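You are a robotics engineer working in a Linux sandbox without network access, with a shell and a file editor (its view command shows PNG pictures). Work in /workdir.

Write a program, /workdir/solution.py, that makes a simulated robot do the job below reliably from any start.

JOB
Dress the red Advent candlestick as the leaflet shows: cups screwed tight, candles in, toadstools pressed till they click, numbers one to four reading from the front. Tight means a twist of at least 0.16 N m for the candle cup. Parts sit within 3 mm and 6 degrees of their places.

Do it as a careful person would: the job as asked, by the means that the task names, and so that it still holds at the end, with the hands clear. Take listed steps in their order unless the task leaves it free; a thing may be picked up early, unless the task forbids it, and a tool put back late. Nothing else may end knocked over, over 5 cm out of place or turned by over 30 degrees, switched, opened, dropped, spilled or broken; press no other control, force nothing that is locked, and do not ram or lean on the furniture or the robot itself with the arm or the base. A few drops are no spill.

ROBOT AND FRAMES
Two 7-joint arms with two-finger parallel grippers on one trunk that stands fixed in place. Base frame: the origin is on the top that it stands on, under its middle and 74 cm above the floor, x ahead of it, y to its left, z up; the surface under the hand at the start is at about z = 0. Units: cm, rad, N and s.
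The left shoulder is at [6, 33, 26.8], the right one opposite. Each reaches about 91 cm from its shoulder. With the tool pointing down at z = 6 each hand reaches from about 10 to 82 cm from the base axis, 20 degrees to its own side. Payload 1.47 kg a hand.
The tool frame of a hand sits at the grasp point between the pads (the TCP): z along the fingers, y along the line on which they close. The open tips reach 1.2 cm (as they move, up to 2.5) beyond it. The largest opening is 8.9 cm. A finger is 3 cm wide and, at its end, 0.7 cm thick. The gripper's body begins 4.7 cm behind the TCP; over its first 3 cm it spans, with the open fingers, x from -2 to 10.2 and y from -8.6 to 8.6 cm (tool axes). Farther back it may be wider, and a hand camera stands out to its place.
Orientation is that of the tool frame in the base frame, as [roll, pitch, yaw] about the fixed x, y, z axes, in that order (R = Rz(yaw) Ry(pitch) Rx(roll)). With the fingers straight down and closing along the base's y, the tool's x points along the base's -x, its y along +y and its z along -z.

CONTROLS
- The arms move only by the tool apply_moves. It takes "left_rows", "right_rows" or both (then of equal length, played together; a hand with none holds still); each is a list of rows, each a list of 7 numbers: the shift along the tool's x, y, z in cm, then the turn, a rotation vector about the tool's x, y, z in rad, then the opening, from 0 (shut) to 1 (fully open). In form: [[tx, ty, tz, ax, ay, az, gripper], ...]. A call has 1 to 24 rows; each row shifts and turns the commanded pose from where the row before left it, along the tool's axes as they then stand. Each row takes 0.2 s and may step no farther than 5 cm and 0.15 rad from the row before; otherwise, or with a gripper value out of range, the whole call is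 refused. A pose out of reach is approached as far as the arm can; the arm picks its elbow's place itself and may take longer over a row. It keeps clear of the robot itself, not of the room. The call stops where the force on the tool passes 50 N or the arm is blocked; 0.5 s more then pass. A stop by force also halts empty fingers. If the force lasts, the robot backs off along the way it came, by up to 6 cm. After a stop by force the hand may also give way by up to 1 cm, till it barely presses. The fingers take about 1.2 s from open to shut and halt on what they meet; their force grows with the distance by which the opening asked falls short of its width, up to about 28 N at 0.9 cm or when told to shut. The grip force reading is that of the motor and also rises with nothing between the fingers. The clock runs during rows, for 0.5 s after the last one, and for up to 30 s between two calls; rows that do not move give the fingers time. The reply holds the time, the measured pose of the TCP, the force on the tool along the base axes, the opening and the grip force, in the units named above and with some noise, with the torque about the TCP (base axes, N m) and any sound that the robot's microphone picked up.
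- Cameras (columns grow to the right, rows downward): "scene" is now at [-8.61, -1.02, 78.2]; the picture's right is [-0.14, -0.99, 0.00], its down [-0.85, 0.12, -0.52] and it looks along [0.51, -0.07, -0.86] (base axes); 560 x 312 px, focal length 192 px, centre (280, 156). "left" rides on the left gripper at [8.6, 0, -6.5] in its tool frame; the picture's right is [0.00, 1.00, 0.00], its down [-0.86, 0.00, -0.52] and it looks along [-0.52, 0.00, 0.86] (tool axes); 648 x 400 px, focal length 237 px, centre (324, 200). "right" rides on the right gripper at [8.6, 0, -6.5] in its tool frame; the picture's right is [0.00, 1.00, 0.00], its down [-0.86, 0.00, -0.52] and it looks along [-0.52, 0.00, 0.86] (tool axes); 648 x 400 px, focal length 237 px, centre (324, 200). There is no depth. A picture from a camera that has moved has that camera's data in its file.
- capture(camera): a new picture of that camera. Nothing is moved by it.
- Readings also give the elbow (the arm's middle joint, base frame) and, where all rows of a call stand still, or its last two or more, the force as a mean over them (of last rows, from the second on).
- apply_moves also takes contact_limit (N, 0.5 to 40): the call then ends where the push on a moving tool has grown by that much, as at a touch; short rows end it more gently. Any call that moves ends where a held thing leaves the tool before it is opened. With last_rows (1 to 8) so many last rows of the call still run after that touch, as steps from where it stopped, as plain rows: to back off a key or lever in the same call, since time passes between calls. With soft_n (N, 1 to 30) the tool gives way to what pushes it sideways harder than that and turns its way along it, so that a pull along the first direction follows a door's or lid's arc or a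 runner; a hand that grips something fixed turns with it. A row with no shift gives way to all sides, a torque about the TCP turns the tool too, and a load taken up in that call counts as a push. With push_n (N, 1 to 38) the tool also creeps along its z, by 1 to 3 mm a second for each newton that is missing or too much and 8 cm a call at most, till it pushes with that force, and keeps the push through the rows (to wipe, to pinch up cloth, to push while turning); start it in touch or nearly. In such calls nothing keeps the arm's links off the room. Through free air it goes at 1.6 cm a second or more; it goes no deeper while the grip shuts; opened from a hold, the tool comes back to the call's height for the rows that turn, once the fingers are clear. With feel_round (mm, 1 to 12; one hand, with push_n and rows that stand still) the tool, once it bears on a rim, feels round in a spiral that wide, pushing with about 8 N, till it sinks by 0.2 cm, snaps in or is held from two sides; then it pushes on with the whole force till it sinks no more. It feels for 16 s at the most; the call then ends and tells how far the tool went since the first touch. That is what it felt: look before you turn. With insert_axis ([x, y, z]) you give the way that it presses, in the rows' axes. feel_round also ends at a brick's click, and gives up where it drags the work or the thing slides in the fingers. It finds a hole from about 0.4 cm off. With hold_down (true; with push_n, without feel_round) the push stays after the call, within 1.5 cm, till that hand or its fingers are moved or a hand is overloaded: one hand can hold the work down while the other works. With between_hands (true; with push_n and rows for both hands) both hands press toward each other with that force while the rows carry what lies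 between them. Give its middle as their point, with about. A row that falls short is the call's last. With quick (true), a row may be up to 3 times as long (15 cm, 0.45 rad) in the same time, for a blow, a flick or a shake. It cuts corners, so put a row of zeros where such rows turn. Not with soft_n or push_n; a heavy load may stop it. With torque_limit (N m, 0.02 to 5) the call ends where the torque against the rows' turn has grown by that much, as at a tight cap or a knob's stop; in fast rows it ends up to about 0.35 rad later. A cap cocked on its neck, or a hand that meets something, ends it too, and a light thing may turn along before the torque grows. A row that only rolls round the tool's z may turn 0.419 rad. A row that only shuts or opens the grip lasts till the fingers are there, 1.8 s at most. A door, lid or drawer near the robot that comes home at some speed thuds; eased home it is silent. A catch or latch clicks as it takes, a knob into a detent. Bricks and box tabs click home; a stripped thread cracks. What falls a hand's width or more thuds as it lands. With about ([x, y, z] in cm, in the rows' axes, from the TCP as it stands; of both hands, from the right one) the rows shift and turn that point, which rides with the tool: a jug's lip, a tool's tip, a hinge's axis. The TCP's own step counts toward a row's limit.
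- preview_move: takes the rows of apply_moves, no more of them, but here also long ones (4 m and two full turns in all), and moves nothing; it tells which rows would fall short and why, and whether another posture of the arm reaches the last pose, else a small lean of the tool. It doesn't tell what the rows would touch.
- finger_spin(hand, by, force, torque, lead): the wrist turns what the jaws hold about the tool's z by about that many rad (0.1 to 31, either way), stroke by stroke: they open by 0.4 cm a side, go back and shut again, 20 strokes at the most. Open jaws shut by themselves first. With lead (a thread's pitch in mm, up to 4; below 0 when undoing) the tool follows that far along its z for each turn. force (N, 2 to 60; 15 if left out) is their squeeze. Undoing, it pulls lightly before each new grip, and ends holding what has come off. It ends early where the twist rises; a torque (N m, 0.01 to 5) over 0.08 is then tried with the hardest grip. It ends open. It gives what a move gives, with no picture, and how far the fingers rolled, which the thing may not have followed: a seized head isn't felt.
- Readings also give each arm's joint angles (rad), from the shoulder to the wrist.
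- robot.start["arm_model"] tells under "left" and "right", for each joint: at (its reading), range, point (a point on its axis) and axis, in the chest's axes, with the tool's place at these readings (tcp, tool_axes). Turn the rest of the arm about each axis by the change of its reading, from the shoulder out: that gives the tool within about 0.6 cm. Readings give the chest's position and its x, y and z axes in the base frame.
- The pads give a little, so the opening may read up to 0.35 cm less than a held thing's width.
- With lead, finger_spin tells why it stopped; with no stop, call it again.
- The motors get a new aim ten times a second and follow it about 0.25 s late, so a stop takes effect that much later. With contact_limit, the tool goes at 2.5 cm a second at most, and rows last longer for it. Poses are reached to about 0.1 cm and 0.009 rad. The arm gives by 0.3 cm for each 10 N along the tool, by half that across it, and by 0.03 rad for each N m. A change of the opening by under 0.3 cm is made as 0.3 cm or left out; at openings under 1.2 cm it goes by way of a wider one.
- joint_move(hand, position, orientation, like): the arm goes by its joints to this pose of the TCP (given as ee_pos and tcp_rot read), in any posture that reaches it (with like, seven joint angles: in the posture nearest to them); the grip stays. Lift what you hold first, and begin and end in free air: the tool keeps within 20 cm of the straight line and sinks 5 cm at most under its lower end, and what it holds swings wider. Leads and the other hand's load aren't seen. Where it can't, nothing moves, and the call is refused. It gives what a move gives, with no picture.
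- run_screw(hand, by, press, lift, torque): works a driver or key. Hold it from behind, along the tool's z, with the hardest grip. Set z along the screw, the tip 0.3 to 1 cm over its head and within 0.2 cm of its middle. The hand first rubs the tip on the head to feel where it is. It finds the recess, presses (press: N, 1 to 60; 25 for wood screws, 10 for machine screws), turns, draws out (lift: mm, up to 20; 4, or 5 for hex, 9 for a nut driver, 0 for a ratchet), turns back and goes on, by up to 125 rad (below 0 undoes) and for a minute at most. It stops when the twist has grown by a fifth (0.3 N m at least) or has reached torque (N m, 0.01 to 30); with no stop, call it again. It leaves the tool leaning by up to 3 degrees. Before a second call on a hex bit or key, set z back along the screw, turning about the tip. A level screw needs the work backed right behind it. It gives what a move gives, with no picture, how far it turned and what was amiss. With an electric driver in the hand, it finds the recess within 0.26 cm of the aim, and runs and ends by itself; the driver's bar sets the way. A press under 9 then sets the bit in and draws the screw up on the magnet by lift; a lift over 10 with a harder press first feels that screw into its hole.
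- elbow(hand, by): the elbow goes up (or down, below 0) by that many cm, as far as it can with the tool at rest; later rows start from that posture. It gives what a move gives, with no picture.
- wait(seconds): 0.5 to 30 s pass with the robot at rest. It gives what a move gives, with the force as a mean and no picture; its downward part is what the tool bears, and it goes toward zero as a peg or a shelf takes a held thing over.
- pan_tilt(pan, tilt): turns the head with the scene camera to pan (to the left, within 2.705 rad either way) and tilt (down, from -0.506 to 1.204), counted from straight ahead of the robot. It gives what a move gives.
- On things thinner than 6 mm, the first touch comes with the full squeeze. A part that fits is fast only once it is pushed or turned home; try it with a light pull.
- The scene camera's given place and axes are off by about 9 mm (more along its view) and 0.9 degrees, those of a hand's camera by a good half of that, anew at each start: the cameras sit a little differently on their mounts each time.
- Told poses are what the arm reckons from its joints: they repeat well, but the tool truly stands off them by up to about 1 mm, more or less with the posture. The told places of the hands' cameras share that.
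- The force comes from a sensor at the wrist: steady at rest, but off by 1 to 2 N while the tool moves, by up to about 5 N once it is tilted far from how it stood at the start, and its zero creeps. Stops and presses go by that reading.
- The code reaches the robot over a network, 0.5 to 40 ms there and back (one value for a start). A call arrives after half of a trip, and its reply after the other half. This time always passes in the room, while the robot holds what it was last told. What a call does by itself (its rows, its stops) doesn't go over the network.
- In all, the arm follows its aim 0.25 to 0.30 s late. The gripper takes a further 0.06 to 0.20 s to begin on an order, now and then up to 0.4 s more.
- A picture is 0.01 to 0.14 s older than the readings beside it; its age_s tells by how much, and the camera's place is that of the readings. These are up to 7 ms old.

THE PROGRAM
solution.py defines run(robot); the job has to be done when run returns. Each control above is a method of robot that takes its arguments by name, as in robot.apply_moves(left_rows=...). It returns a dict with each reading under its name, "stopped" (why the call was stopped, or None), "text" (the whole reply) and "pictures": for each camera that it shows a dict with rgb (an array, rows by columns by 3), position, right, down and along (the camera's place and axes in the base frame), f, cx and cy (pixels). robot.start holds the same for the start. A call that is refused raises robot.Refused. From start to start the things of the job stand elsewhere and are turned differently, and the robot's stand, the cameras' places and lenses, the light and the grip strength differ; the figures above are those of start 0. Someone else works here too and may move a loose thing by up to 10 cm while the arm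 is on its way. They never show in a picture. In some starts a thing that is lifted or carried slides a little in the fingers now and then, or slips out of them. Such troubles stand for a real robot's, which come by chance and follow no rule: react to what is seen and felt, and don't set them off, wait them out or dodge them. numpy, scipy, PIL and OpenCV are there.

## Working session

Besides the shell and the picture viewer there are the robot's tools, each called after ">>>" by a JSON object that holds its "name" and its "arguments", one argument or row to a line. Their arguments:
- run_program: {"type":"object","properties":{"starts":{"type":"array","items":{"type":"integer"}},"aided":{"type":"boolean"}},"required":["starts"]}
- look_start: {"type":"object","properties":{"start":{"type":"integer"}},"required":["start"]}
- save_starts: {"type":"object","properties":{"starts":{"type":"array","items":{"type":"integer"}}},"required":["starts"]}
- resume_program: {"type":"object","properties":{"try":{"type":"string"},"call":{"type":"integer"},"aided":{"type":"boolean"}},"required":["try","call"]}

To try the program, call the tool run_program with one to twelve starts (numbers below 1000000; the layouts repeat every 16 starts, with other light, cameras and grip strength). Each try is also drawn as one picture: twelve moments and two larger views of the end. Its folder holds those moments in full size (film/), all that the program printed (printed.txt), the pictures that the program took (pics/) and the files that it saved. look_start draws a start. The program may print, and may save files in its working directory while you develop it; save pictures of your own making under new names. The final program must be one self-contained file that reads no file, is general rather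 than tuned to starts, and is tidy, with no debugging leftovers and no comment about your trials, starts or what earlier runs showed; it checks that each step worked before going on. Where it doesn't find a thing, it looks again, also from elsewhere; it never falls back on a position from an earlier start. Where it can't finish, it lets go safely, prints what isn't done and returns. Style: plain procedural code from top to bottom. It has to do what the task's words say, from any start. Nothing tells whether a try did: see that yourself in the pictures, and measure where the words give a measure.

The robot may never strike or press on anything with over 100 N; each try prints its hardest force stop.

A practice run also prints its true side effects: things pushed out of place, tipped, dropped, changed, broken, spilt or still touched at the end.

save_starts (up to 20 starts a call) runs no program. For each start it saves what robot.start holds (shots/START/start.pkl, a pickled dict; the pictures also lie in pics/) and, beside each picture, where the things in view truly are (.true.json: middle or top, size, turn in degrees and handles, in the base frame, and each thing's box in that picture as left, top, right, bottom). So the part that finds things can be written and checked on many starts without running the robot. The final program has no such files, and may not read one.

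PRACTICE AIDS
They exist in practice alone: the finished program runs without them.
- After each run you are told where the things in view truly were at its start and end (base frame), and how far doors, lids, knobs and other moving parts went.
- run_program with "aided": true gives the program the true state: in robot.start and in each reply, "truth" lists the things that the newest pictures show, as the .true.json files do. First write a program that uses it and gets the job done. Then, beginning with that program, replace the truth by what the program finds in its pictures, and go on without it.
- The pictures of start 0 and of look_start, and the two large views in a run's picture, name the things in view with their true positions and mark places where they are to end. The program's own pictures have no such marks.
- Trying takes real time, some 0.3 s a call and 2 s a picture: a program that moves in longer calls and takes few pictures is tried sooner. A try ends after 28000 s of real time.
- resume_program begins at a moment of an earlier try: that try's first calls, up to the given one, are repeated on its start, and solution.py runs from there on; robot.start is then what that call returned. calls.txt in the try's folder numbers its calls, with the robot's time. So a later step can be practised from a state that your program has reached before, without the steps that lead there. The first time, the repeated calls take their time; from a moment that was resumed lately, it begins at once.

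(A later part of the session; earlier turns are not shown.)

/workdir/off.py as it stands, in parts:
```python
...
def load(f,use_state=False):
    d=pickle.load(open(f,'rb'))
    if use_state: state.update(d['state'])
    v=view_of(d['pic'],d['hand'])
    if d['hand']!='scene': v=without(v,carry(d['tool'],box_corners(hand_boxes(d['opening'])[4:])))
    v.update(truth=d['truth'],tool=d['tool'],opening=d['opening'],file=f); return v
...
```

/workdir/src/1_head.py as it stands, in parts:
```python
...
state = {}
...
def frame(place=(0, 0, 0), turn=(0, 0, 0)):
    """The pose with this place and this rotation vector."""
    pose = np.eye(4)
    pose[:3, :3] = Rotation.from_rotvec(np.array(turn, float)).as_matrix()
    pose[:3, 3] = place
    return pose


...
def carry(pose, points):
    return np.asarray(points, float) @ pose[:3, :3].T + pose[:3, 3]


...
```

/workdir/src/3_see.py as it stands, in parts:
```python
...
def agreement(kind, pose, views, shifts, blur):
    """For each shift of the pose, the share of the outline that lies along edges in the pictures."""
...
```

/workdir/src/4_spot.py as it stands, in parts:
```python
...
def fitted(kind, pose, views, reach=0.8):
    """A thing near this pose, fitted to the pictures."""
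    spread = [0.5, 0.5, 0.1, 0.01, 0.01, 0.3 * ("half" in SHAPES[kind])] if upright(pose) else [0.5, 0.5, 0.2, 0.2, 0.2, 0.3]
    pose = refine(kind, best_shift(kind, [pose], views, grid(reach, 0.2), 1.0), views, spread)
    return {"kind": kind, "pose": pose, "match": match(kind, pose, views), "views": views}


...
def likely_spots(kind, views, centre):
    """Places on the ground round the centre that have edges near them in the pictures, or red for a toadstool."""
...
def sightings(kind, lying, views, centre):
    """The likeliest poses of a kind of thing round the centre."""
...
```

>>> {"name": "run_program", "arguments": {
  "starts": [47,32,41],
  "aided": true
}}

```text
start 47: the program ran to its end; ended at 1495 s after 900 calls; force stops 0; side effects: none; picture: runs/014_start47/film.png
truly, at the start (base frame, cm): candle trough middle [15.3, 1.8, 2.6], turned 105.0 degrees; advent candle middle [39.2, 28.7, 6.9], turned -89.0 degrees; advent candle middle [39.0, 37.2, 6.9], turned -89.0 degrees; advent candle middle [46.7, 28.8, 6.9], turned -89.0 degrees; advent candle middle [46.5, 37.3, 6.9], turned -89.0 degrees; number one sign middle [32.5, -31.0, 4.2], turned -89.0 degrees; number two sign middle [24.8, -22.6, 4.2], turned -89.0 degrees; number three sign middle [25.0, -31.1, 4.2], turned -89.0 degrees; number four sign middle [32.3, -22.5, 4.2], turned -89.0 degrees; candle cup middle [23.7, 28.4, 2.8], turned -89.0 degrees; candle cup middle [31.2, 28.5, 2.8], turned -89.0 degrees; candle cup middle [31.0, 37.0, 2.8], turned -89.0 degrees; wooden toadstool middle [40.7, -19.3, 3.6], turned -89.0 degrees; wooden toadstool middle [40.9, -26.3, 3.6], turned -89.0 degrees; wooden toadstool middle [41.0, -33.3, 3.6], turned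 -89.0 degrees; black craft board middle [36.8, 3.1, 1.6], turned -89.0 degrees
truly, at the end (base frame, cm): 
Stopped: the toadstool does not go home
Not done: toadstool, number one, number two, number three, number four, candle, candle, candle, candle

start 32: the program ran to its end; ended at 1077 s after 508 calls; force stops 0; side effects: none; picture: runs/014_start32/film.png
truly, at the start (base frame, cm): candle trough middle [33.5, -8.0, 3.1], turned 135.0 degrees; advent candle middle [40.0, 18.5, 6.9], turned -90.0 degrees; advent candle middle [40.0, 27.0, 6.9], turned -90.0 degrees; advent candle middle [47.5, 18.5, 6.9], turned -90.0 degrees; advent candle middle [47.5, 27.0, 6.9], turned -90.0 degrees; number one sign middle [32.0, -41.0, 4.2], turned -90.0 degrees; number two sign middle [24.5, -32.5, 4.2], turned -90.0 degrees; number three sign middle [24.5, -41.0, 4.2], turned -90.0 degrees; number four sign middle [32.0, -32.5, 4.2], turned -90.0 degrees; candle cup middle [22.6, 19.2, 2.8], turned -105.0 degrees; candle cup middle [24.5, 27.0, 2.8], turned -90.0 degrees; candle cup middle [31.7, 20.3, 2.8], turned -16.0 degrees; candle cup middle [32.0, 27.0, 2.8], turned -90.0 degrees; wooden toadstool middle [40.5, -29.5, 3.6], turned -90.0 degrees; wooden toadstool middle [40.5, -36.5, 3.6], turned -90.0 degrees; wooden toadstool middle [37.0, -45.9, 2.4], turned -142.0 degrees
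truly, at the end (base frame, cm): candle trough middle [33.5, -8.0, 3.1], turned 135.0 degrees; advent candle middle [40.0, 18.5, 6.9], turned -90.0 degrees; advent candle middle [40.0, 27.0, 6.9], turned -90.0 degrees; advent candle middle [47.5, 18.5, 6.9], turned -90.0 degrees; advent candle middle [47.5, 27.0, 6.9], turned -90.0 degrees; number one sign middle [32.0, -41.0, 4.2], turned -90.0 degrees; number two sign middle [24.5, -32.5, 4.2], turned -90.0 degrees; number three sign middle [24.5, -41.0, 4.2], turned -90.0 degrees; number four sign middle [32.0, -32.5, 4.2], turned -90.0 degrees; candle cup middle [40.9, -18.4, 6.0], turned -99.0 degrees; candle cup middle [35.0, -12.4, 6.0], turned -129.0 degrees; candle cup middle [39.3, 22.4, 2.8], turned -17.0 degrees; candle cup middle [32.0, 27.0, 2.8], turned -90.0 degrees; wooden toadstool middle [40.5, -29.5, 3.6], turned -90.0 degrees; wooden toadstool middle [40.5, -36.5, 3.6], turned -90.0 degrees; wooden toadstool middle [37.0, -45.9, 2.4], turned -142.0 degrees
Stopped: the cup does not go home
Not done: cup, cup, toadstool, toadstool, toadstool, number one, number two, number three, number four, candle, candle, candle, candle

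start 41: the program ran to its end; ended at 1855 s after 1146 calls; force stops 0; side effects: none; picture: runs/014_start41/film.png
truly, at the start (base frame, cm): candle trough middle [26.8, 6.2, 2.9], turned 152.0 degrees; advent candle middle [39.3, 30.8, 6.9], turned -89.0 degrees; advent candle middle [39.1, 39.3, 6.9], turned -89.0 degrees; advent candle middle [46.8, 31.0, 6.9], turned -89.0 degrees; advent candle middle [46.6, 39.5, 6.9], turned -89.0 degrees; number one sign middle [32.6, -28.8, 4.2], turned -89.0 degrees; number two sign middle [24.9, -20.5, 4.2], turned -89.0 degrees; number three sign middle [25.1, -29.0, 4.2], turned -89.0 degrees; number four sign middle [32.4, -20.3, 4.2], turned -89.0 degrees; candle cup middle [23.3, 29.1, 2.8], turned 149.0 degrees; candle cup middle [22.4, 37.5, 2.8], turned 3.0 degrees; candle cup middle [31.3, 30.7, 2.8], turned -89.0 degrees; candle cup middle [32.2, 37.3, 2.8], turned 77.0 degrees; wooden toadstool middle [40.8, -17.1, 3.6], turned -89.0 degrees; wooden toadstool middle [41.0, -24.1, 3.6], turned -89.0 degrees; wooden toadstool middle [38.4, -30.8, 2.4], turned -93.0 degrees
truly, at the end (base frame, cm): candle trough middle [26.7, 6.3, 2.9], turned 152.0 degrees; advent candle middle [39.3, 30.9, 6.9], turned -89.0 degrees; advent candle middle [39.1, 39.4, 6.9], turned -89.0 degrees; advent candle middle [46.8, 31.0, 6.9], turned -89.0 degrees; advent candle middle [46.6, 39.5, 6.9], turned -89.0 degrees; number one sign middle [32.5, -28.8, 4.2], turned -89.0 degrees; number two sign middle [24.9, -20.5, 4.2], turned -89.0 degrees; number three sign middle [25.1, -29.0, 4.2], turned -89.0 degrees; number four sign middle [32.4, -20.3, 4.2], turned -89.0 degrees; candle cup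 middle [36.9, -1.3, 6.0], turned 128.0 degrees; candle cup middle [22.0, 6.5, 5.8], turned -64.0 degrees; candle cup middle [29.5, 2.6, 5.9], turned -109.0 degrees; candle cup middle [14.6, 10.5, 5.8], turned 26.0 degrees; wooden toadstool middle [34.7, 3.5, 5.4], turned -177.0 degrees; wooden toadstool middle [27.2, 7.4, 5.3], turned -162.0 degrees; wooden toadstool middle [19.8, 11.3, 5.2], turned 150.0 degrees
Stopped: the number one does not go home
Not done: number one, number two, number three, number four, candle, candle, candle, candle
```

```bash
cd /workdir; grep -v "preview" runs/014_start32/log.txt | cut -c1-230 | head -90
```

```text
[7 #2]        joint_ l {} [27.03 50.03 30.96] F [ 0.  -0.1  0. ] op 8.87 q7 -0.241 
[7 #2]    swing_elbow_out -> None
[13 #4]        joint_ r {} [ 27.04 -50.01  30.96] F [0.3 0.1 0. ] op 8.87 q7 -0.241 
[13 #4]    swing_elbow_out -> None
[36 #23]    find_trough -> left [33.51 -7.9   4.15] [134.91   0.12  -0.18] [-0.46  0.07 -0.09]
[73 #56]    find_trough -> right [33.44 -7.97  4.11] [134.95   0.    -0.04] [ 0.29 -0.55  0.71]
[89 #72]    find_parts -> missing ['cup'] two0.44 ree0.42 one0.62 our0.45 cup0.80 dle0.79 cup0.77 cup0.77 dle0.73 dle0.67 ool0.66 ool0.66 dle0.65 ool0.60
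[89 #72]    level_cameras -> [33.44 -7.97  4.06]
[89 #72] fit_part ===== cup (-12.6, 2.0)
[140 #89]    find_parts -> missing ['cup'] two0.44 ree0.42 one0.62 our0.45 cup0.80 dle0.79 cup0.77 cup0.77 dle0.73 dle0.67 ool0.66 ool0.66 dle0.65 ool0.60
[173 #106]    find_parts -> missing [] two0.44 ree0.42 one0.62 our0.45 cup0.80 dle0.79 cup0.77 cup0.77 dle0.73 dle0.67 ool0.66 ool0.66 dle0.65 ool0.60 cupL0.42
[189 #109]    approach -> left (9, True, np.float64(1.17), 3.05) [31.62 20.37  0.94]
[190 #111]      fitted pick shot 26 cup m=0.12 [31.43 20.57  0.97] tilt=0.4 T:candle cup d=[ 0.56  6.41 -0.04] tilt=0 yaw=-90.0 moved [-0.2   0.21  0.03]
[190 #111]    pick -> False left op 6.09 angles [135.  -0.   0.] None
[208 #127]    find_parts -> missing [] two0.44 ree0.42 one0.62 our0.45 cup0.80 dle0.79 cup0.77 dle0.73 dle0.67 ool0.66 ool0.66 dle0.65 ool0.60 cupL0.42 cup0.65
[212 #129]    approach -> left (8, True, np.float64(1.16), 3.05) [22.53 19.28  0.93]
[213 #131]      fitted pick shot 31 cup m=0.71 [22.55 19.29  1.01] tilt=0.3 T:candle cup d=[ 0.05 -0.08 -0.08] tilt=0 yaw=-105.0 moved [0.02 0.01 0.08]
[213 #131]      fitted pick shot 31 cup m=0.79 [22.54 19.28  0.96] tilt=0.1 T:candle cup d=[ 0.06 -0.08 -0.03] tilt=0 yaw=-105.0 moved [0.01 0.01 0.04]
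[224 #138]    pick -> True left op 2.99 angles [120.   0.   0.] [ 0.  -0.   4.4]
[230 #142]    track_trough -> True shot 32 [ 41.02 -18.23   4.09] [134.91   0.    -0.05]
[230 #142]    track_load -> [ 0.   -0.01  4.39] cup m=0.68 [ 41.02 -18.31   7.84] tilt=0.3 T:candle cup d=[-0.01 -0.09 -0.  ] tilt=0 yaw=-105.0
[235 #146]    lower -> 0.75 off [0.01 0.03] F [1.1, 0.3, -2.1] [120.   0.  -0.]
[235 #146]    insert -> True
[240 #150]    track_trough -> True shot 33 [ 40.97 -18.27   4.11] [134.85  -0.02  -0.23]
[240 #150]      fitted sits shot 33 cup m=0.59 [ 41.02 -18.3    4.55] tilt=0.3 T:candle cup d=[-0.11 -0.1  -0.12] tilt=0 yaw=-105.0 moved [ 0.05 -0.02  0.06]
[240 #150]    sits -> True
[250 #158]        apply_ l {'push_n': 3} [ 40.91 -18.29   8.8 ] F [-1.3  2.6  3.5] op 3.09 q7 0.883 
[320 #159]        finger l {'by': 31, 'force': 20, 'torque': 0.06, 'lead': 1.0} [ 40.98 -18.21   8.52] F [ 0.3  0.6 -0.1] op 4.73 q7 -0.593 fingers rolled: 15.533 / strokes: 7 / stopped: the twist at the wrist rose to the torque a
[327 #160]        finger l {'by': 0.7, 'force': 20, 'torque': 0.24, 'lead': 1.0} [ 41.03 -18.23   8.5 ] F [ 0.3  0.5 -0.2] op 4.73 q7 -1.21 fingers rolled: 0.698 / strokes: 1
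[330 #162]    screw_tight -> False
[342 #169]        apply_ l {'push_n': 3} [ 40.99 -18.26   8.81] F [-1.4  3.   4.9] op 3.09 q7 1.22 
[360 #170]        finger l {'by': 31, 'force': 20, 'torque': 0.06, 'lead': 1.0} [ 41.   -18.26   8.77] F [ 0.1  0.6 -0.3] op 4.73 q7 0.136 fingers rolled: 2.164 / strokes: 3 / stopped: the twist at the wrist rose to the torque ask
[375 #171]        finger l {'by': 0.7, 'force': 20, 'torque': 0.24, 'lead': 1.0} [ 41.   -18.26   8.77] F [ 0.1  0.6 -0.2] op 4.76 q7 -0.342 fingers rolled: 0.436 / strokes: 2 / stopped: the twist at the wrist rose to the torque a
[379 #173]    screw_tight -> True
[379 #173] fit_part ===== cup (-4.2, 2.0)
[382 #175]    approach -> left (11, True, np.float64(1.2), 3.05) [24.45 27.08  0.98]
[383 #177]      fitted pick shot 34 cup m=0.76 [24.44 27.03  1.  ] tilt=0.2 T:candle cup d=[ 0.06 -0.02 -0.07] tilt=0 yaw=-90.0 moved [-0.01 -0.05  0.02]
[383 #177]      fitted pick shot 34 cup m=0.76 [24.44 27.06  0.99] tilt=0.3 T:candle cup d=[ 0.06 -0.05 -0.06] tilt=0 yaw=-90.0 moved [-0.01 -0.02  0.  ]
[397 #185]    pick -> True left op 2.99 angles [165.  -0.  -0.] [0.03 0.   4.31]
[402 #189]    track_trough -> True shot 35 [ 35.05 -12.3    4.12] [134.82  -0.01  -0.28]
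[402 #189]    track_load -> [ 0.03 -0.01  4.32] cup m=0.76 [ 35.18 -12.23   7.81] tilt=0.2 T:candle cup d=[ 0.03 -0.07 -0.08] tilt=0 yaw=-135.0
[408 #193]    lower -> 0.70 off [-0.01  0.02] F [0.1, 0.5, -0.5] [120.  -0.  -0.]
[408 #193]    insert -> True
[412 #197]    track_trough -> True shot 36 [ 34.99 -12.32   4.09] [134.72   0.05  -0.38]
[412 #197]      fitted sits shot 36 cup m=0.57 [ 35.01 -12.33   4.51] tilt=0.3 T:candle cup d=[-0.02 -0.06 -0.08] tilt=0 yaw=-135.0 moved [ 0.02 -0.    0.04]
[412 #197]    sits -> True
[422 #204]        apply_ l {'push_n': 3} [ 35.   -12.36   8.74] F [-0.6  2.5  3.9] op 3.09 q7 2.002 
[477 #205]        finger l {'by': 31, 'force': 20, 'torque': 0.06, 'lead': 1.0} [ 35.   -12.29   8.63] F [ 2.3 -3.1 -0.5] op 3.09 q7 -3.067 fingers rolled: 8.308 / strokes: 7 / stopped: the arm has no room for the strokes
[538 #206]        finger l {'by': 31, 'force': 20, 'torque': 0.06, 'lead': 1.0} [ 34.98 -12.3    8.55] F [-0.5  0.9 -0.4] op 4.73 q7 0.298 fingers rolled: 9.826 / strokes: 6 / stopped: the twist at the wrist rose to the torque ask
[542 #207]        finger l {'by': 0.7, 'force': 20, 'torque': 0.24, 'lead': 1.0} [ 34.98 -12.3    8.54] F [-0.6  0.9 -0.3] op 3.09 q7 0.298 fingers rolled: 0.0 / strokes: 3 / stopped: the arm has no room for the strokes
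[545 #209]    screw_tight -> False
[556 #216]        apply_ l {'push_n': 3} [ 35.   -12.35   8.82] F [-0.9  3.6  5.1] op 3.09 q7 1.993 
[568 #217]        finger l {'by': 31, 'force': 20, 'torque': 0.06, 'lead': 1.0} [ 34.98 -12.36   8.8 ] F [-0.1  0.7 -0.8] op 4.62 q7 1.979 fingers rolled: 0.017 / strokes: 2 / stopped: the twist at the wrist rose to the torque ask
[580 #218]        finger l {'by': 0.7, 'force': 20, 'torque': 0.24, 'lead': 1.0} [ 35.   -12.34   8.78] F [-0.4  0.8 -0.6] op 4.56 q7 1.852 fingers rolled: 0.017 / strokes: 2 / stopped: the twist at the wrist rose to the torque as
[584 #220]    screw_tight -> True
[584 #220] fit_part ===== cup (4.2, 2.0)
[586 #222]    approach -> left (1, True, np.float64(1.14), 4.0) [22.54 13.21  1.94]
[587 #224]      fitted pick shot 37 cup m=0.05 [22.44 13.49  1.85] tilt=55.8 T:candle cup d=[11.11 13.56 -0.1 ] tilt=0 yaw=-90.0 moved [-0.1   0.28 -0.09]
[587 #224]    pick -> False left op 7.65 angles [-180.  -55.   -0.] None
[603 #240]    find_parts -> missing ['cup'] two0.44 ree0.42 one0.62 our0.45 dle0.79 dle0.73 dle0.67 ool0.66 ool0.66 dle0.65 ool0.60 cup0.65
[637 #257]    find_parts -> missing [] two0.44 ree0.42 one0.62 our0.45 dle0.79 dle0.73 dle0.67 ool0.66 ool0.66 dle0.65 ool0.60 cup0.65 cupL0.43
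[655 #263]    approach -> left (10, False, np.float64(-1.86), np.float64(4.62)) [22.52 12.75  1.88]
[656 #265]      fitted pick shot 46 cup m=0.13 [22.47 12.9   1.84] tilt=56.2 T:candle cup d=[11.09 14.06 -0.08] tilt=0 yaw=-90.0 moved [-0.06  0.15 -0.04]
[656 #265]    pick -> False left op 7.65 angles [90. -0. -0.] None
[674 #281]    find_parts -> missing ['cup'] two0.44 ree0.42 one0.62 our0.45 dle0.79 dle0.73 dle0.67 ool0.66 ool0.66 dle0.65 ool0.60 cup0.65
[708 #298]    find_parts -> missing [] two0.44 ree0.42 one0.62 our0.45 dle0.79 dle0.73 dle0.67 ool0.66 ool0.66 dle0.65 ool0.60 cup0.65 cupL0.39
[726 #304]    approach -> left (10, False, np.float64(-1.87), np.float64(4.62)) [22.4  13.94  1.75]
[727 #306]      fitted pick shot 55 cup m=0.09 [22.18 14.23  1.68] tilt=56.8 T:candle cup d=[11.39 12.79  0.09] tilt=0 yaw=-90.0 moved [-0.22  0.29 -0.07]
[727 #306]    pick -> False left op 7.65 angles [90.  0. -0.] None
[745 #322]    find_parts -> missing ['cup'] two0.44 ree0.42 one0.62 our0.45 dle0.79 dle0.73 dle0.67 ool0.66 ool0.66 dle0.65 ool0.60 cup0.65
[780 #339]    find_parts -> missing [] two0.44 ree0.42 one0.62 our0.45 dle0.79 dle0.73 dle0.67 ool0.66 ool0.66 dle0.65 ool0.60 cup0.65 cupL0.40
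[799 #345]    approach -> left (10, False, np.float64(-1.86), np.float64(4.62)) [22.46 11.28  1.86]
[800 #347]      fitted pick shot 64 cup m=0.09 [22.68 11.49  1.73] tilt=56.8 T:candle cup d=[10.88 15.44  0.05] tilt=0 yaw=-90.0 moved [ 0.21  0.21 -0.13]
[800 #347]    pick -> False left op 7.65 angles [90.  0.  0.] None
[818 #363]    find_parts -> missing ['cup'] two0.44 ree0.42 one0.62 our0.45 dle0.79 dle0.73 dle0.67 ool0.66 ool0.66 dle0.65 ool0.60 cup0.65
[852 #380]    find_parts -> missing [] two0.44 ree0.42 one0.62 our0.45 dle0.79 dle0.73 dle0.67 ool0.66 ool0.66 dle0.65 ool0.60 cup0.65 cupL0.40
[870 #386]    approach -> left (10, False, np.float64(-1.86), np.float64(4.62)) [22.51 12.54  1.96]
[871 #388]      fitted pick shot 73 cup m=0.12 [22.47 12.61  1.87] tilt=55.9 T:candle cup d=[11.08 14.43 -0.12] tilt=0 yaw=-90.0 moved [-0.05  0.07 -0.09]
[871 #388]    pick -> False left op 7.65 angles [90.  0. -0.] None
[890 #404]    find_parts -> missing ['cup'] two0.44 ree0.42 one0.62 our0.45 dle0.79 dle0.73 dle0.67 ool0.66 ool0.66 dle0.65 ool0.60 cup0.65
[925 #421]    find_parts -> missing [] two0.44 ree0.42 one0.62 our0.45 dle0.79 dle0.73 dle0.67 ool0.66 ool0.66 dle0.65 ool0.60 cup0.65 cupL0.41
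[943 #427]    approach -> left (10, False, np.float64(-1.87), np.float64(4.62)) [22.57 13.46  1.98]
[944 #429]      fitted pick shot 82 cup m=0.13 [22.35 13.6   1.88] tilt=56.8 T:candle cup d=[11.21 13.43 -0.11] tilt=0 yaw=-90.0 moved [-0.21  0.14 -0.1 ]
[944 #429]    pick -> False left op 7.65 angles [90. -0. -0.] None
[962 #445]    find_parts -> missing ['cup'] two0.44 ree0.42 one0.62 our0.45 dle0.79 dle0.73 dle0.67 ool0.66 ool0.66 dle0.65 ool0.60 cup0.65
[996 #462]    find_parts -> missing [] two0.44 ree0.42 one0.62 our0.45 dle0.79 dle0.73 dle0.67 ool0.66 ool0.66 dle0.65 ool0.60 cup0.65 cupL0.32
[1011 #467]    approach -> right (5, False, np.float64(-1.85), np.float64(4.0)) [ 22.55 -24.71   1.87]
[1012 #469]      fitted pick shot 91 cup m=0.41 [ 22.44 -24.92   1.86] tilt=55.9 T:r two sign d=[ 3.6  -7.58  1.29] tilt=0 yaw=-90.0 moved [-0.1  -0.21 -0.01]
[1012 #469]      fitted pick shot 91 cup m=0.33 [ 22.47 -24.75   1.88] tilt=56.2 T:r two sign d=[ 3.59 -7.75  1.28] tilt=0 yaw=-90.0 moved [-0.08 -0.04  0.01]
[1027 #479]    pick -> False right op 5.17 angles [-180.   -0.    0.] None
```

```bash
cd /workdir; cat off.py pv.py; ls runs/014_start32/*.pkl | head -30 | xargs -n1 basename | tr '\n' ' '; python pv.py /tmp/a.png 2 1 runs/014_start32/00[6-9]*.pkl
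```

```text
import glob,pickle,time,sys,os
for f in sorted(glob.glob('/workdir/src/[1-9]_*.py')): exec(open(f).read())
np.set_printoptions(precision=2,suppress=True,linewidth=200)
def load(f,use_state=False):
    d=pickle.load(open(f,'rb'))
    if use_state: state.update(d['state'])
    v=view_of(d['pic'],d['hand'])
    if d['hand']!='scene': v=without(v,carry(d['tool'],box_corners(hand_boxes(d['opening'])[4:])))
    v.update(truth=d['truth'],tool=d['tool'],opening=d['opening'],file=f); return v
def loads(run,pat,use_state=True): return [load(f,use_state) for f in sorted(glob.glob(f'/workdir/runs/{run}/*{pat}*.pkl'))]
def reset(): state['mount']={k:np.eye(4) for k in ('left','right','scene')}
def kind_of(t): return {'candle cup':'cup','advent candle':'candle','wooden toadstool':'toadstool'}.get(t['name'],t['name'].replace(' sign',''))
def true_pose(t): return frame(t['centre'],[0,0,np.radians(t['yaw'])])@frame([0,0,-t['size'][2]/2])
def draw(view,items,sc=2,box=None,gamma=0.7):
    im=(255*(view['rgb']/255)**gamma).astype(np.uint8)[...,::-1].copy(); im[view['open']<.5]//=2; im[view['open']<.5]+=np.uint8([60,0,0])
    im=cv2.resize(im,None,fx=sc,fy=sc,interpolation=cv2.INTER_CUBIC)
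    for it in items:
        p,_=outline(it[0],it[1],view)
        for q in project(view,p): cv2.circle(im,tuple(np.int32(np.round(((q+.5)*sc-.5)))),0 if sc<4 else 1,(255,255,0),-1)
    if box is not None:
        c=project(view,box[0]); im=cv2.getRectSubPix(im,(box[1]*sc,box[1]*sc),tuple(map(float,c*sc)))
    return np.ascontiguousarray(im[::-1,::-1]) if view['camera']!='scene' else im
def mont(out,ims,cols):
    H=max(i.shape[0] for i in ims); W=max(i.shape[1] for i in ims)
    ims=[cv2.copyMakeBorder(i,0,H-i.shape[0],0,W-i.shape[1],0) for i in ims]
    while len(ims)%cols: ims.append(np.zeros_like(ims[0]))
    cv2.imwrite(out,np.vstack([np.hstack(ims[i:i+cols]) for i in range(0,len(ims),cols)]))
reset()
import sys,cv2,pickle,numpy as np
# pv.py out cols scale [x0 y0 x1 y1] files(.pkl)  - upright pictures
a=sys.argv[1:]; out=a[0]; cols=int(a[1]); sc=float(a[2]); a=a[3:]; box=None
if a[0].lstrip('-').isdigit(): box=list(map(int,a[:4])); a=a[4:]
ims=[]
for f in a:
    im=pickle.load(open(f,'rb'))['pic']['rgb'][...,::-1]
    if im.shape[1]==648: im=im[::-1,::-1]
    if box: im=im[box[1]:box[3],box[0]:box[2]]
    im=cv2.resize(np.ascontiguousarray(im),None,fx=sc,fy=sc,interpolation=cv2.INTER_CUBIC if sc>1 else cv2.INTER_AREA)
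    cv2.putText(im,f.split('start')[-1][:-4],(3,im.shape[0]-5),0,0.4,(0,255,255),1); ims.append(im)
H=max(i.shape[0] for i in ims); W=max(i.shape[1] for i in ims)
ims=[cv2.copyMakeBorder(i,0,H-i.shape[0],0,W-i.shape[1],0) for i in ims]
while len(ims)%cols: ims.append(np.zeros_like(ims[0]))
cv2.imwrite(out,np.vstack([np.hstack(ims[i:i+cols]) for i in range(0,len(ims),cols)]))
001_look_from_above_scene.pkl 002_find_trough_left.pkl 003_find_trough_left.pkl 004_find_trough_left.pkl 005_find_trough_left.pkl 006_survey_left.pkl 007_survey_left.pkl 008_survey_left.pkl 009_survey_left.pkl 010_find_trough_right.pkl 011_find_trough_right.pkl 012_find_trough_right.pkl 013_find_trough_right.pkl 014_survey_right.pkl 015_survey_right.pkl 016_survey_right.pkl 017_survey_right.pkl 018_survey_left.pkl 019_survey_left.pkl 020_survey_left.pkl 021_survey_left.pkl 022_survey_right.pkl 023_survey_right.pkl 024_survey_right.pkl 025_survey_right.pkl 026_pick_left.pkl 027_survey_left.pkl 028_survey_left.pkl 029_survey_left.pkl 030_survey_left.pkl 
```

View /tmp/a.png

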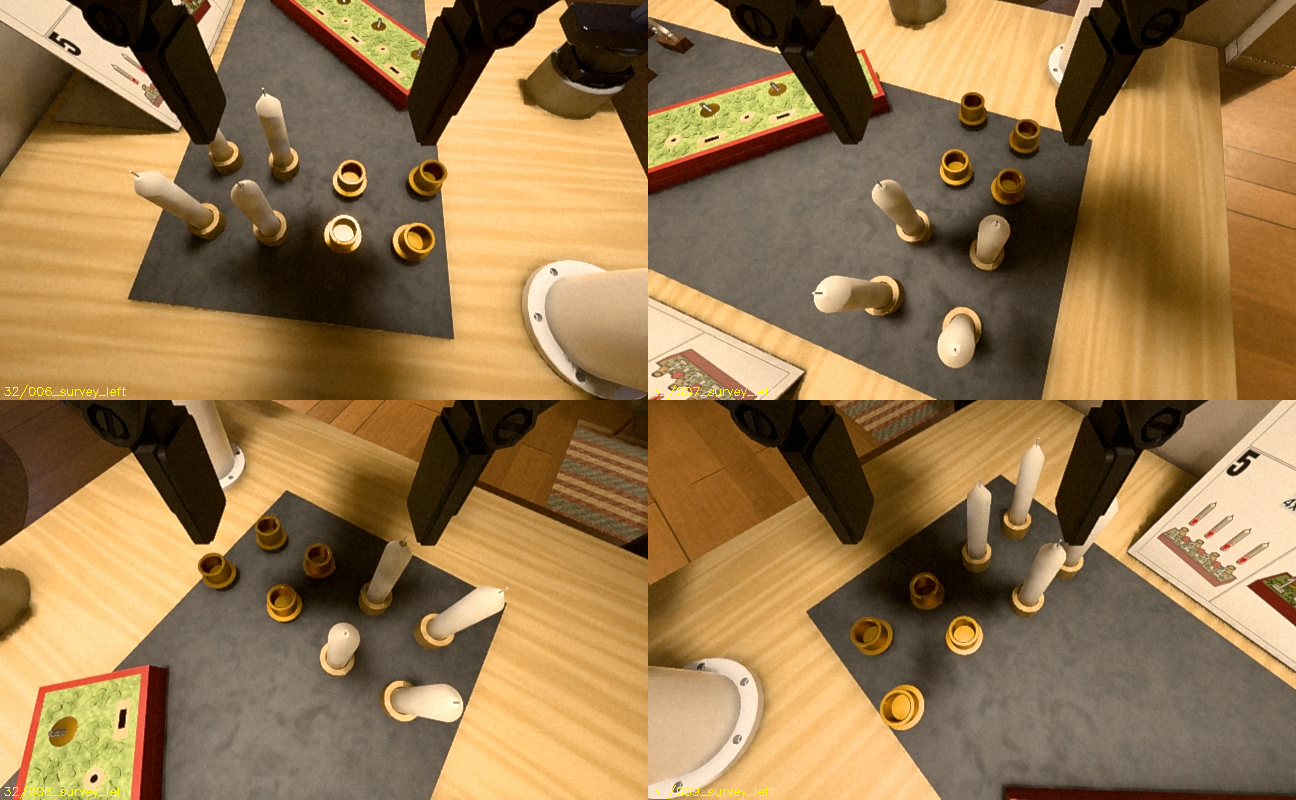

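```bash
cd /workdir; cat > t11.py <<'EOF'
exec(open('off.py').read())
run='014_start32'
views=[load(f,True) for f in sorted(glob.glob(f'runs/{run}/00[6-9]*.pkl'))]
c=carry(state['board'],[-1,29,0]); print(c, state['board'])
for t in sightings('cup',False,views,c): print(t['pose'][:3,3],round(t['match'],2))
print(fitted('cup',frame([32,27,.94]),views)['match'])
print([agreement('cup',frame([32,27,.94]),[v],np.zeros((1,3)),b)[0].round(2) for v in views for b in (1.5,.5)])
s=likely_spots('cup',views,c); print(len(s), np.linalg.norm(s-[32,27,.94],axis=1).min())
EOF
python t11.py; grep -v "preview" runs/014_start47/log.txt | cut -c1-210 | awk '/=====|->|finger|heard/' | grep -v "track_\|sits\|insert -> True\|approach" | head -120
```

```text
[34.81 23.18  0.94] [[ 1.   -0.02  0.   36.31]
 [ 0.02  1.    0.   -5.8 ]
 [ 0.    0.    1.    0.94]
 [ 0.    0.    0.    1.  ]]
[31.62 20.37  0.98] 0.77
[22.53 19.28  0.97] 0.8
[24.45 27.08  1.02] 0.77
[31.93 27.07  0.98] 0.65
[39.77 26.7   0.93] 0.39
[47.12 27.02  0.68] 0.44
[40.23 18.55  0.97] 0.36
[47.14 18.66  1.12] 0.34
[39.62 30.76  0.85] 0.19
[50.77 20.52  0.94] 0.18
0.6460186005686277
[np.float64(0.48), np.float64(0.49), np.float64(0.6), np.float64(0.7), np.float64(0.61), np.float64(0.68), np.float64(0.59), np.float64(0.64)]
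9458 0.17908460937377527
[9 #3]    swing_elbow_out -> None
[16 #5]    swing_elbow_out -> None
[40 #24]    find_trough -> left [15.25  1.76  3.76] [104.54  -1.14  -2.9 ] [-0.15  0.42  0.41]
[80 #57]    find_trough -> right [15.25  1.78  3.92] [104.58  -1.18  -3.  ] [-0.22 -0.   -0.37]
[97 #73]    find_parts -> missing [] our0.37 two0.34 ree0.35 one0.43 cup0.83 cup0.81 dle0.78 dle0.76 cup0.72 cup0.72 dle0.70 dle0.69 ool0.64 ool0.57 ool0.55
[97 #73]    level_cameras -> [15.25  1.78  3.84]
[97 #73] fit_part ===== cup (-12.6, 2.0)
[129 #85]    pick -> True left op 3.0 angles [165.  -0.   0.] [-0.   -0.    4.39]
[140 #93]    lower -> 0.67 off [-0.05  0.04] F [0.0, 0.2, 0.2] [105.  -1.  -3.]
[234 #107]        finger l {'by': 31, 'force': 20, 'torque': 0.06, 'lead': 1.0} [ 15.73 -11.06   7.94] F [0. 0. 0.] op 4.56 q7 -0.415 fingers rolled: 18.204 / strokes: 8 / stopped: the twist at the wrist rose t
[247 #108]        finger l {'by': 0.7, 'force': 20, 'torque': 0.24, 'lead': 1.0} [ 15.74 -11.07   7.92] F [ 0.  -0.5 -0.1] op 4.56 q7 -0.6 fingers rolled: 0.0 / strokes: 2 / stopped: the twist at the wrist rose
[251 #110]    screw_tight -> True
[251 #110] fit_part ===== cup (-4.2, 2.0)
[268 #122]    pick -> True left op 3.08 angles [150.   0.   0.] [ 0.03 -0.    4.4 ]
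[276 #128]    lower -> 0.68 off [ 0.03 -0.  ] F [-0.1, -0.9, -2.5] [104.  -0.  -6.]
[351 #140]        finger l {'by': 31, 'force': 20, 'torque': 0.06, 'lead': 1.0} [13.56 -2.91  7.93] F [-0.1 -0.2  0.2] op 4.71 q7 -2.621 fingers rolled: 16.406 / strokes: 6
[377 #141]        finger l {'by': 31, 'force': 20, 'torque': 0.06, 'lead': 1.0} [13.56 -2.95  7.89] F [-0.3 -0.5 -0.1] op 4.71 q7 -0.49 fingers rolled: 1.745 / strokes: 3 / stopped: the twist at the wrist rose 
[392 #142]        finger l {'by': 0.7, 'force': 20, 'torque': 0.24, 'lead': 1.0} [13.58 -2.93  7.88] F [-0.2 -0.6  0. ] op 4.64 q7 -0.97 fingers rolled: 0.419 / strokes: 2 / stopped: the twist at the wrist rose
[395 #144]    screw_tight -> True
[395 #144] fit_part ===== cup (4.2, 2.0)
[413 #155]    pick -> True left op 3.0 angles [-165.   -0.    0.] [0.03 0.   4.33]
[424 #163]    lower -> 0.75 off [0.08 0.01] F [-0.5, -1.6, -3.1] [104.  -0.  -6.]
[504 #175]        finger l {'by': 31, 'force': 20, 'torque': 0.06, 'lead': 1.0} [11.43  5.29  7.9 ] F [-0.5 -0.5 -0.1] op 4.56 q7 -3.06 fingers rolled: 17.279 / strokes: 6
[528 #176]        finger l {'by': 31, 'force': 20, 'torque': 0.06, 'lead': 1.0} [11.41  5.22  7.9 ] F [-0.5 -0.4 -0.1] op 4.56 q7 -1.332 fingers rolled: 1.082 / strokes: 3 / stopped: the twist at the wrist rose
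[542 #177]        finger l {'by': 0.7, 'force': 20, 'torque': 0.24, 'lead': 1.0} [11.37  5.22  7.88] F [-0.6 -0.5  0. ] op 4.56 q7 -1.532 fingers rolled: 0.017 / strokes: 2 / stopped: the twist at the wrist ros
[545 #179]    screw_tight -> True
[545 #179] fit_part ===== cup (12.6, 2.0)
[569 #194]    pick -> True left op 3.0 angles [-135.   -0.   -0.] [-0.02  0.    4.27]
[580 #201]    lower -> 0.00 off [-0.01 -0.02] F [-0.1, -0.9, -1.5] [89.  1. -7.]
[584 #204]    lower -> -0.02 off [0.02 0.03] F [-0.3, -0.5, 0.1] [89.  1. -6.]
[588 #207]    lower -> 0.06 off [-0.01  0.03] F [-0.9, 0.0, 0.3] [89.  1. -7.]
[592 #211]    lower -> -0.01 off [-0.02  0.  ] F [0.2, -0.4, -0.1] [89.  1. -7.]
[600 #217]    lower -> 0.76 off [ 0.03 -0.01] F [0.0, 0.1, -2.2] [89.  1. -7.]
[600 #217]    feel_for -> True
[679 #232]        finger l {'by': 31, 'force': 20, 'torque': 0.06, 'lead': 1.0} [ 9.5  13.5   7.79] F [-0.3 -0.5  0. ] op 4.71 q7 -3.061 fingers rolled: 17.279 / strokes: 6
[703 #233]        finger l {'by': 31, 'force': 20, 'torque': 0.06, 'lead': 1.0} [ 9.52 13.52  7.78] F [-0.2 -0.3 -0.1] op 4.64 q7 -1.709 fingers rolled: 1.466 / strokes: 3 / stopped: the twist at the wrist rose
[716 #234]        finger l {'by': 0.7, 'force': 20, 'torque': 0.24, 'lead': 1.0} [ 9.53 13.51  7.75] F [-0.2  0.  -0.4] op 4.56 q7 -2.002 fingers rolled: 0.14 / strokes: 2 / stopped: the twist at the wrist rose
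[720 #236]    screw_tight -> True
[720 #236] fit_part ===== toadstool (-8.4, -1.2)
[738 #249]    pick -> True right op 2.96 angles [-120.    0.   -0.] [ 0.03 -0.    4.28]
[748 #257]    lower -> -0.01 off [-0.04  0.03] F [-0.4, -0.4, 0.5] [-76.   0.   7.]
[754 #262]    lower -> 0.32 off [-0.01 -0.01] F [0.4, 0.3, -1.3] [-76.   0.   7.]
[754 #262]    feel_for -> True
[776 #277]        apply_ r {'push_n': 11} [17.45 -5.94 10.09] F [-1.1 -1.5 10.7] op 0.0 q7 0.59 heard: snap
[779 #279]    press_home -> True
[779 #279] fit_part ===== toadstool (0.0, -1.2)
[796 #292]    pick -> True right op 2.83 angles [-135.   -0.   -0.] [ 0.02 -0.    4.2 ]
[807 #300]    lower -> 0.01 off [ 0.01 -0.04] F [-0.3, -0.9, 0.7] [-76.   0.   7.]
[811 #303]    lower -> 0.16 off [-0.05 -0.02] F [-0.2, -0.4, -0.1] [-76.   0.   6.]
[815 #306]    lower -> -0.01 off [0.01 0.01] F [-0.1, -0.4, 0.1] [-76.  -0.   7.]
[822 #312]    lower -> 0.19 off [ 0.06 -0.03] F [0.5, -0.5, 0.1] [-76.   0.   7.]
[828 #318]    lower -> 0.01 off [-0.02  0.02] F [-0.1, -0.4, 0.3] [-76.   0.   7.]
[835 #324]    lower -> 0.11 off [0.06 0.04] F [0.0, 1.9, -1.1] [-76.  -0.   6.]
[838 #327]    lower -> -0.00 off [ 0.04 -0.04] F [-0.6, -0.8, 0.6] [-76.   1.   7.]
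[845 #333]    lower -> -0.00 off [ 0.01 -0.06] F [-0.3, -0.3, 0.3] [-76.  -0.   7.]
[848 #336]    lower -> -0.01 off [0.04 0.04] F [0.0, -0.7, 0.0] [-76.   0.   6.]
[852 #339]    lower -> 0.10 off [ 0.01 -0.04] F [0.1, -0.7, 0.2] [-76.  -0.   7.]
[857 #343]    lower -> -0.01 off [-0.05  0.08] F [-0.1, -0.9, 0.6] [-76.   1.   7.]
[862 #348]    lower -> 0.02 off [-0.   -0.09] F [-0.3, -1.0, 1.1] [-76.  -0.   7.]
[869 #354]    lower -> 0.01 off [ 0.05 -0.06] F [0.2, -1.0, 0.9] [-76.  -0.   7.]
[873 #357]    lower -> -0.01 off [-0.01  0.02] F [0.3, -0.3, 0.1] [-76.   0.   6.]
[876 #360]    lower -> 0.00 off [0.01 0.  ] F [-0.6, -1.1, 0.5] [-76.  -0.   7.]
[882 #365]    lower -> 0.17 off [0.05 0.09] F [-2.6, 1.5, -0.5] [-76.  -0.   7.]
[887 #369]    lower -> -0.01 off [0.04 0.  ] F [-0.8, -0.3, 0.9] [-76.   1.   7.]
[893 #375]    lower -> 0.08 off [0.1 0. ] F [0.0, 0.0, 0.2] [-76.  -0.   7.]
[899 #380]    lower -> 0.01 off [ 0.05 -0.1 ] F [-0.2, -0.6, 0.7] [-76.   0.   7.]
[904 #384]    lower -> -0.00 off [-0.04 -0.02] F [-0.1, -0.6, 0.5] [-76.   0.   7.]
[907 #387]    lower -> -0.00 off [0.04 0.04] F [-0.1, -0.8, 0.4] [-76.   1.   7.]
[911 #390]    lower -> 0.01 off [ 0.03 -0.  ] F [-0.2, -0.6, -0.3] [-76.  -0.   6.]
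[911 #390]    feel_for -> False
[920 #397]    lower -> 0.05 off [ 0.02 -0.01] F [-0.3, -0.5, 0.5] [-136.   -6.    3.]
[924 #400]    lower -> 0.02 off [0.04 0.03] F [-0.3, -0.4, 0.2] [-136.   -6.    3.]
[930 #406]    lower -> 0.01 off [-0.01  0.01] F [-0.3, -0.8, 0.6] [-136.   -6.    3.]
[934 #409]    lower -> 0.21 off [0.02 0.02] F [0.1, -0.3, -0.1] [-136.   -5.    3.]
[934 #409]    feel_for -> True
[959 #431]    find_parts -> missing ['toadstool'] our0.37 two0.34 ree0.35 one0.43 dle0.78 dle0.76 dle0.70 dle0.69 ool0.64
[985 #448]    find_parts -> missing ['toadstool'] our0.37 two0.34 ree0.35 one0.43 dle0.78 dle0.76 dle0.70 dle0.69 ool0.64
[1010 #465]    find_parts -> missing [] our0.37 two0.34 ree0.35 one0.43 dle0.78 dle0.76 dle0.70 dle0.69 ool0.64 oolL0.31
[1033 #478]    pick -> True right op 2.96 angles [-180.    0.   -0.] [0.01 0.   4.32]
[1043 #484]    lower -> 0.00 off [-0.02 -0.01] F [-0.2, -0.6, -0.1] [-76.   1.   7.]
[1048 #488]    lower -> 0.10 off [ 0.02 -0.08] F [-0.6, -0.4, 0.1] [-76.   0.   7.]
[1055 #494]    lower -> 0.12 off [-0.03  0.03] F [-0.1, -0.4, -0.3] [-76.   0.   7.]
[1058 #497]    lower -> -0.01 off [ 0.05 -0.04] F [-0.2, -0.2, -0.2] [-76.   1.   7.]
[1062 #500]    lower -> -0.00 off [-0.   -0.02] F [-0.1, -0.4, 0.4] [-76.   0.   7.]
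[1066 #504]    lower -> -0.03 off [ 0.05 -0.02] F [0.5, -0.9, 0.7] [-76.   0.   7.]
[1071 #508]    lower -> 0.13 off [ 0.06 -0.05] F [0.7, 0.2, -1.0] [-76.   1.   7.]
[1076 #512]    lower -> 0.02 off [0.07 0.  ] F [0.0, -0.5, -0.4] [-76.   0.   7.]
[1083 #518]    lower -> 0.05 off [ 0.01 -0.07] F [0.2, -0.5, -0.1] [-76.   0.   7.]
[1088 #523]    lower -> -0.02 off [-0.03  0.01] F [-0.1, -0.8, 0.2] [-76.   1.   7.]
[1092 #526]    lower -> 0.01 off [ 0.04 -0.04] F [-0.3, -0.5, 0.2] [-76.   0.   7.]
[1096 #530]    lower -> -0.00 off [0.02 0.04] F [-0.1, -0.1, 0.0] [-76.   0.   7.]
[1102 #535]    lower -> -0.00 off [-0.03  0.04] F [-0.3, -0.1, 0.1] [-76.   0.   7.]
[1106 #539]    lower -> -0.00 off [-0.01 -0.03] F [-0.1, -0.6, 0.1] [-76.   1.   7.]
[1110 #542]    lower -> 0.01 off [-0.04  0.03] F [-0.4, -0.2, 0.1] [-76.   0.   7.]
[1114 #545]    lower -> 0.01 off [0.09 0.  ] F [-0.1, -0.3, -0.2] [-76.   0.   7.]
[1120 #551]    lower -> -0.00 off [ 0.1  -0.01] F [-0.9, -0.7, 0.5] [-76.   0.   7.]
[1127 #557]    lower -> 0.01 off [-0.01 -0.05] F [-0.4, -0.4, 0.3] [-76.   0.   7.]
[1130 #560]    lower -> 0.01 off [0.03 0.03] F [-0.6, -0.5, 0.5] [-76.   1.   7.]
[1137 #566]    lower -> 0.02 off [0.   0.02] F [-0.4, -0.5, 0.4] [-76.   0.   7.]
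[1142 #571]    lower -> 0.01 off [-0.02  0.01] F [-0.1, -0.2, 0.2] [-76.   0.   7.]
[1146 #574]    lower -> 0.02 off [0.07 0.01] F [-0.3, -0.6, 0.4] [-76.   0.   7.]
[1146 #574]    feel_for -> False
[1158 #584]    lower -> -0.02 off [0. 0.] F [-0.4, -0.6, 0.5] [-136.   -5.    4.]
[1162 #587]    lower -> 0.26 off [ 0.01 -0.04] F [-0.1, 0.4, -1.2] [-136.   -5.    4.]
[1162 #587]    feel_for -> True
[1189 #605]        apply_ r {'push_n': 29} [15.52  2.06  9.96] F [ 2.2 -0.9 24. ] op 0.0 q7 0.183 heard: snap
[1193 #607]    press_home -> True
[1193 #607] fit_part ===== toadstool (8.4, -1.2)
[1198 #619]    swing_elbow_out -> None
[1204 #632]    pick -> False right op 8.04 angles [-164.    0.    0.] None
[1210 #640]    swing_elbow_out -> None
[1224 #657]    find_parts -> missing [] our0.37 two0.34 ree0.35 one0.43 dle0.78 dle0.76 dle0.70 dle0.69 oolL0.39
[1250 #673]    pick -> False right op 3.88 angles [-105.   -0.   -0.] None
[1268 #690]    find_parts -> missing ['toadstool'] our0.37 two0.34 ree0.35 one0.43 dle0.78 dle0.76 dle0.70 dle0.69
[1301 #708]    find_parts -> missing [] our0.37 two0.34 ree0.35 one0.43 dle0.78 dle0.76 dle0.70 dle0.69 oolL0.30
[1317 #714]    pick -> False left op 7.96 angles [-44. -35.  -0.] None
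[1335 #731]    find_parts -> missing ['toadstool'] our0.37 two0.34 ree0.35 one0.43 dle0.78 dle0.76 dle0.70 dle0.69
[1358 #748]    find_parts -> missing [] our0.37 two0.34 ree0.35 one0.43 dle0.78 dle0.76 dle0.70 dle0.69 oolL0.34
[1375 #754]    pick -> False left op 7.96 angles [59. -0.  0.] None
[1390 #770]    find_parts -> missing [] our0.37 two0.34 ree0.35 one0.43 dle0.78 dle0.76 dle0.70 dle0.69 oolL0.32
```

```bash
cd /workdir; cat > t11.py <<'EOF'
exec(open('off.py').read())
d=pickle.load(open(glob.glob('runs/014_start32/018*.pkl')[0],'rb'))
for p in d['state']['loose']+d['state']['holders']: print(p['kind'],p['pose'][:3,3],round(p.get('match',0),2))
EOF
python t11.py; grep -n "" runs/014_start47/log.txt | awk -F'[][ ]' '$2>=912 && $2<=1035' | cut -c1-220
```

```text
number two [ 24.49 -32.46   1.1 ] 0.44
number three [ 24.51 -40.96   1.13] 0.42
number one [ 31.98 -40.94   1.13] 0.62
number four [ 31.99 -32.48   1.15] 0.45
cup [22.53 19.28  0.93] 0.8
candle [39.95 27.09  0.93] 0.79
cup [31.62 20.37  0.94] 0.77
cup [24.45 27.08  0.98] 0.77
candle [47.27 26.97  0.84] 0.73
candle [47.41 18.54  0.96] 0.67
toadstool [ 40.46 -36.49   1.08] 0.66
toadstool [31.93 27.04  0.98] 0.66
candle [39.93 18.55  0.91] 0.65
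toadstool [ 40.5  -29.51   1.11] 0.6
block [ 24.5  -32.48   0.99] 0.65
block [ 24.52 -40.98   1.  ] 0.65
block [ 31.99 -40.97   1.01] 0.64
block [ 31.99 -32.47   0.98] 0.63
ring [ 40.58 -43.43   0.87] 0.8
collar [39.95 27.09  0.94] 0
collar [47.27 26.97  0.94] 0
collar [47.41 18.54  0.94] 0
ring [ 40.46 -36.49   0.94] 0
ring [31.93 27.04  0.94] 0
collar [39.93 18.55  0.94] 0
ring [ 40.5  -29.51   0.94] 0
134:[916 #395]    track_trough -> True shot 35 [16.1   2.12  3.97] [103.74  -0.21  -6.28]
135:[916 #395]    track_load -> [ 0.01 -0.01  4.16] toadstool m=0.65 [16.11  2.19  7.51] tilt=6.9 T: toadstool d=[ 0.09  0.07 -0.01] tilt=8 yaw=-91.0
136:[920 #397]    lower -> 0.05 off [ 0.02 -0.01] F [-0.3, -0.5, 0.5] [-136.   -6.    3.]
137:[924 #400]    lower -> 0.02 off [0.04 0.03] F [-0.3, -0.4, 0.2] [-136.   -6.    3.]
138:[930 #406]    lower -> 0.01 off [-0.01  0.01] F [-0.3, -0.8, 0.6] [-136.   -6.    3.]
139:[934 #409]    lower -> 0.21 off [0.02 0.02] F [0.1, -0.3, -0.1] [-136.   -5.    3.]
140:[934 #409]    feel_for -> True
141:[936 #410]        apply_ r {'contact_limit': 6} [15.66  2.01  7.56] F [-0.6 -1.4  1. ] op 2.83 q7 0.866 stopped in row 7 (right hand): CONTACT
142:[936 #410]    insert -> True
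143:[940 #414]    track_trough -> True shot 36 [16.1   2.12  4.  ] [103.74  -0.13  -6.35]
144:[940 #414]      fitted sits shot 36 toadstool m=0.08 [16.16  2.16  3.47] tilt=6.4 T:candle cup d=[-4.08  3.3  -0.57] tilt=7 yaw=-113.0 moved [-0.01  0.03  0.01]
145:[940 #414]    sits -> False
146:[959 #431]    find_parts -> missing ['toadstool'] our0.37 two0.34 ree0.35 one0.43 dle0.78 dle0.76 dle0.70 dle0.69 ool0.64
147:[985 #448]    find_parts -> missing ['toadstool'] our0.37 two0.34 ree0.35 one0.43 dle0.78 dle0.76 dle0.70 dle0.69 ool0.64
148:[1010 #465]    find_parts -> missing [] our0.37 two0.34 ree0.35 one0.43 dle0.78 dle0.76 dle0.70 dle0.69 ool0.64 oolL0.31
149:[1020 #468]    approach -> right (12, True, np.float64(0.99), 2.95) [ 41.09 -33.38   1.22]
150:[1021 #470]      fitted pick shot 49 toadstool m=0.70 [ 41.06 -33.33   1.19] tilt=0.2 T: toadstool d=[-0.05  0.04 -0.11] tilt=0 yaw=-89.0 moved [-0.03  0.05 -0.03]
151:[1021 #470]      fitted pick shot 49 toadstool m=0.67 [ 41.09 -33.34   1.24] tilt=0.3 T: toadstool d=[-0.09  0.05 -0.16] tilt=0 yaw=-89.0 moved [0.   0.04 0.03]
152:[1033 #478]    pick -> True right op 2.96 angles [-180.    0.   -0.] [0.01 0.   4.32]
```

```bash
cd /workdir; python pv.py /tmp/a.png 2 1 runs/014_start47/03[5678]*.pkl; python - <<'EOF'
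import pickle,glob
for f in sorted(glob.glob('/workdir/runs/014_start47/*.pkl'))[33:]:
    d=pickle.load(open(f,'rb'))
    T=[(t['centre'],t['tilt']) for t in d['truth'] or [] if 'toad' in t['name']]
    if 'survey' not in f or int(f.split('/')[-1][:3])%4==1: print(f.split('/')[-1],T)
EOF
```

```text
034_insert_right.pkl [([17.9, -6.1, 5.2], 7), ([15.9, 2.3, 9.1], 6), ([41.0, -33.3, 3.6], 0)]
035_insert_right.pkl [([17.9, -6.1, 5.2], 7), ([15.9, 2.2, 10.0], 8), ([41.0, -33.3, 3.6], 0)]
036_sits_right.pkl []
037_survey_left.pkl []
041_survey_right.pkl []
045_survey_left.pkl []
049_pick_right.pkl []
050_insert_right.pkl []
051_insert_right.pkl []
052_sits_right.pkl []
053_pick_right.pkl []
057_pick_right.pkl []
061_survey_left.pkl []
065_survey_right.pkl []
066_pick_left.pkl []
069_survey_left.pkl []
073_survey_right.pkl []
075_pick_left.pkl []
077_survey_left.pkl []
081_survey_left.pkl []
085_pick_left.pkl []
089_survey_left.pkl []
090_pick_right.pkl []
```

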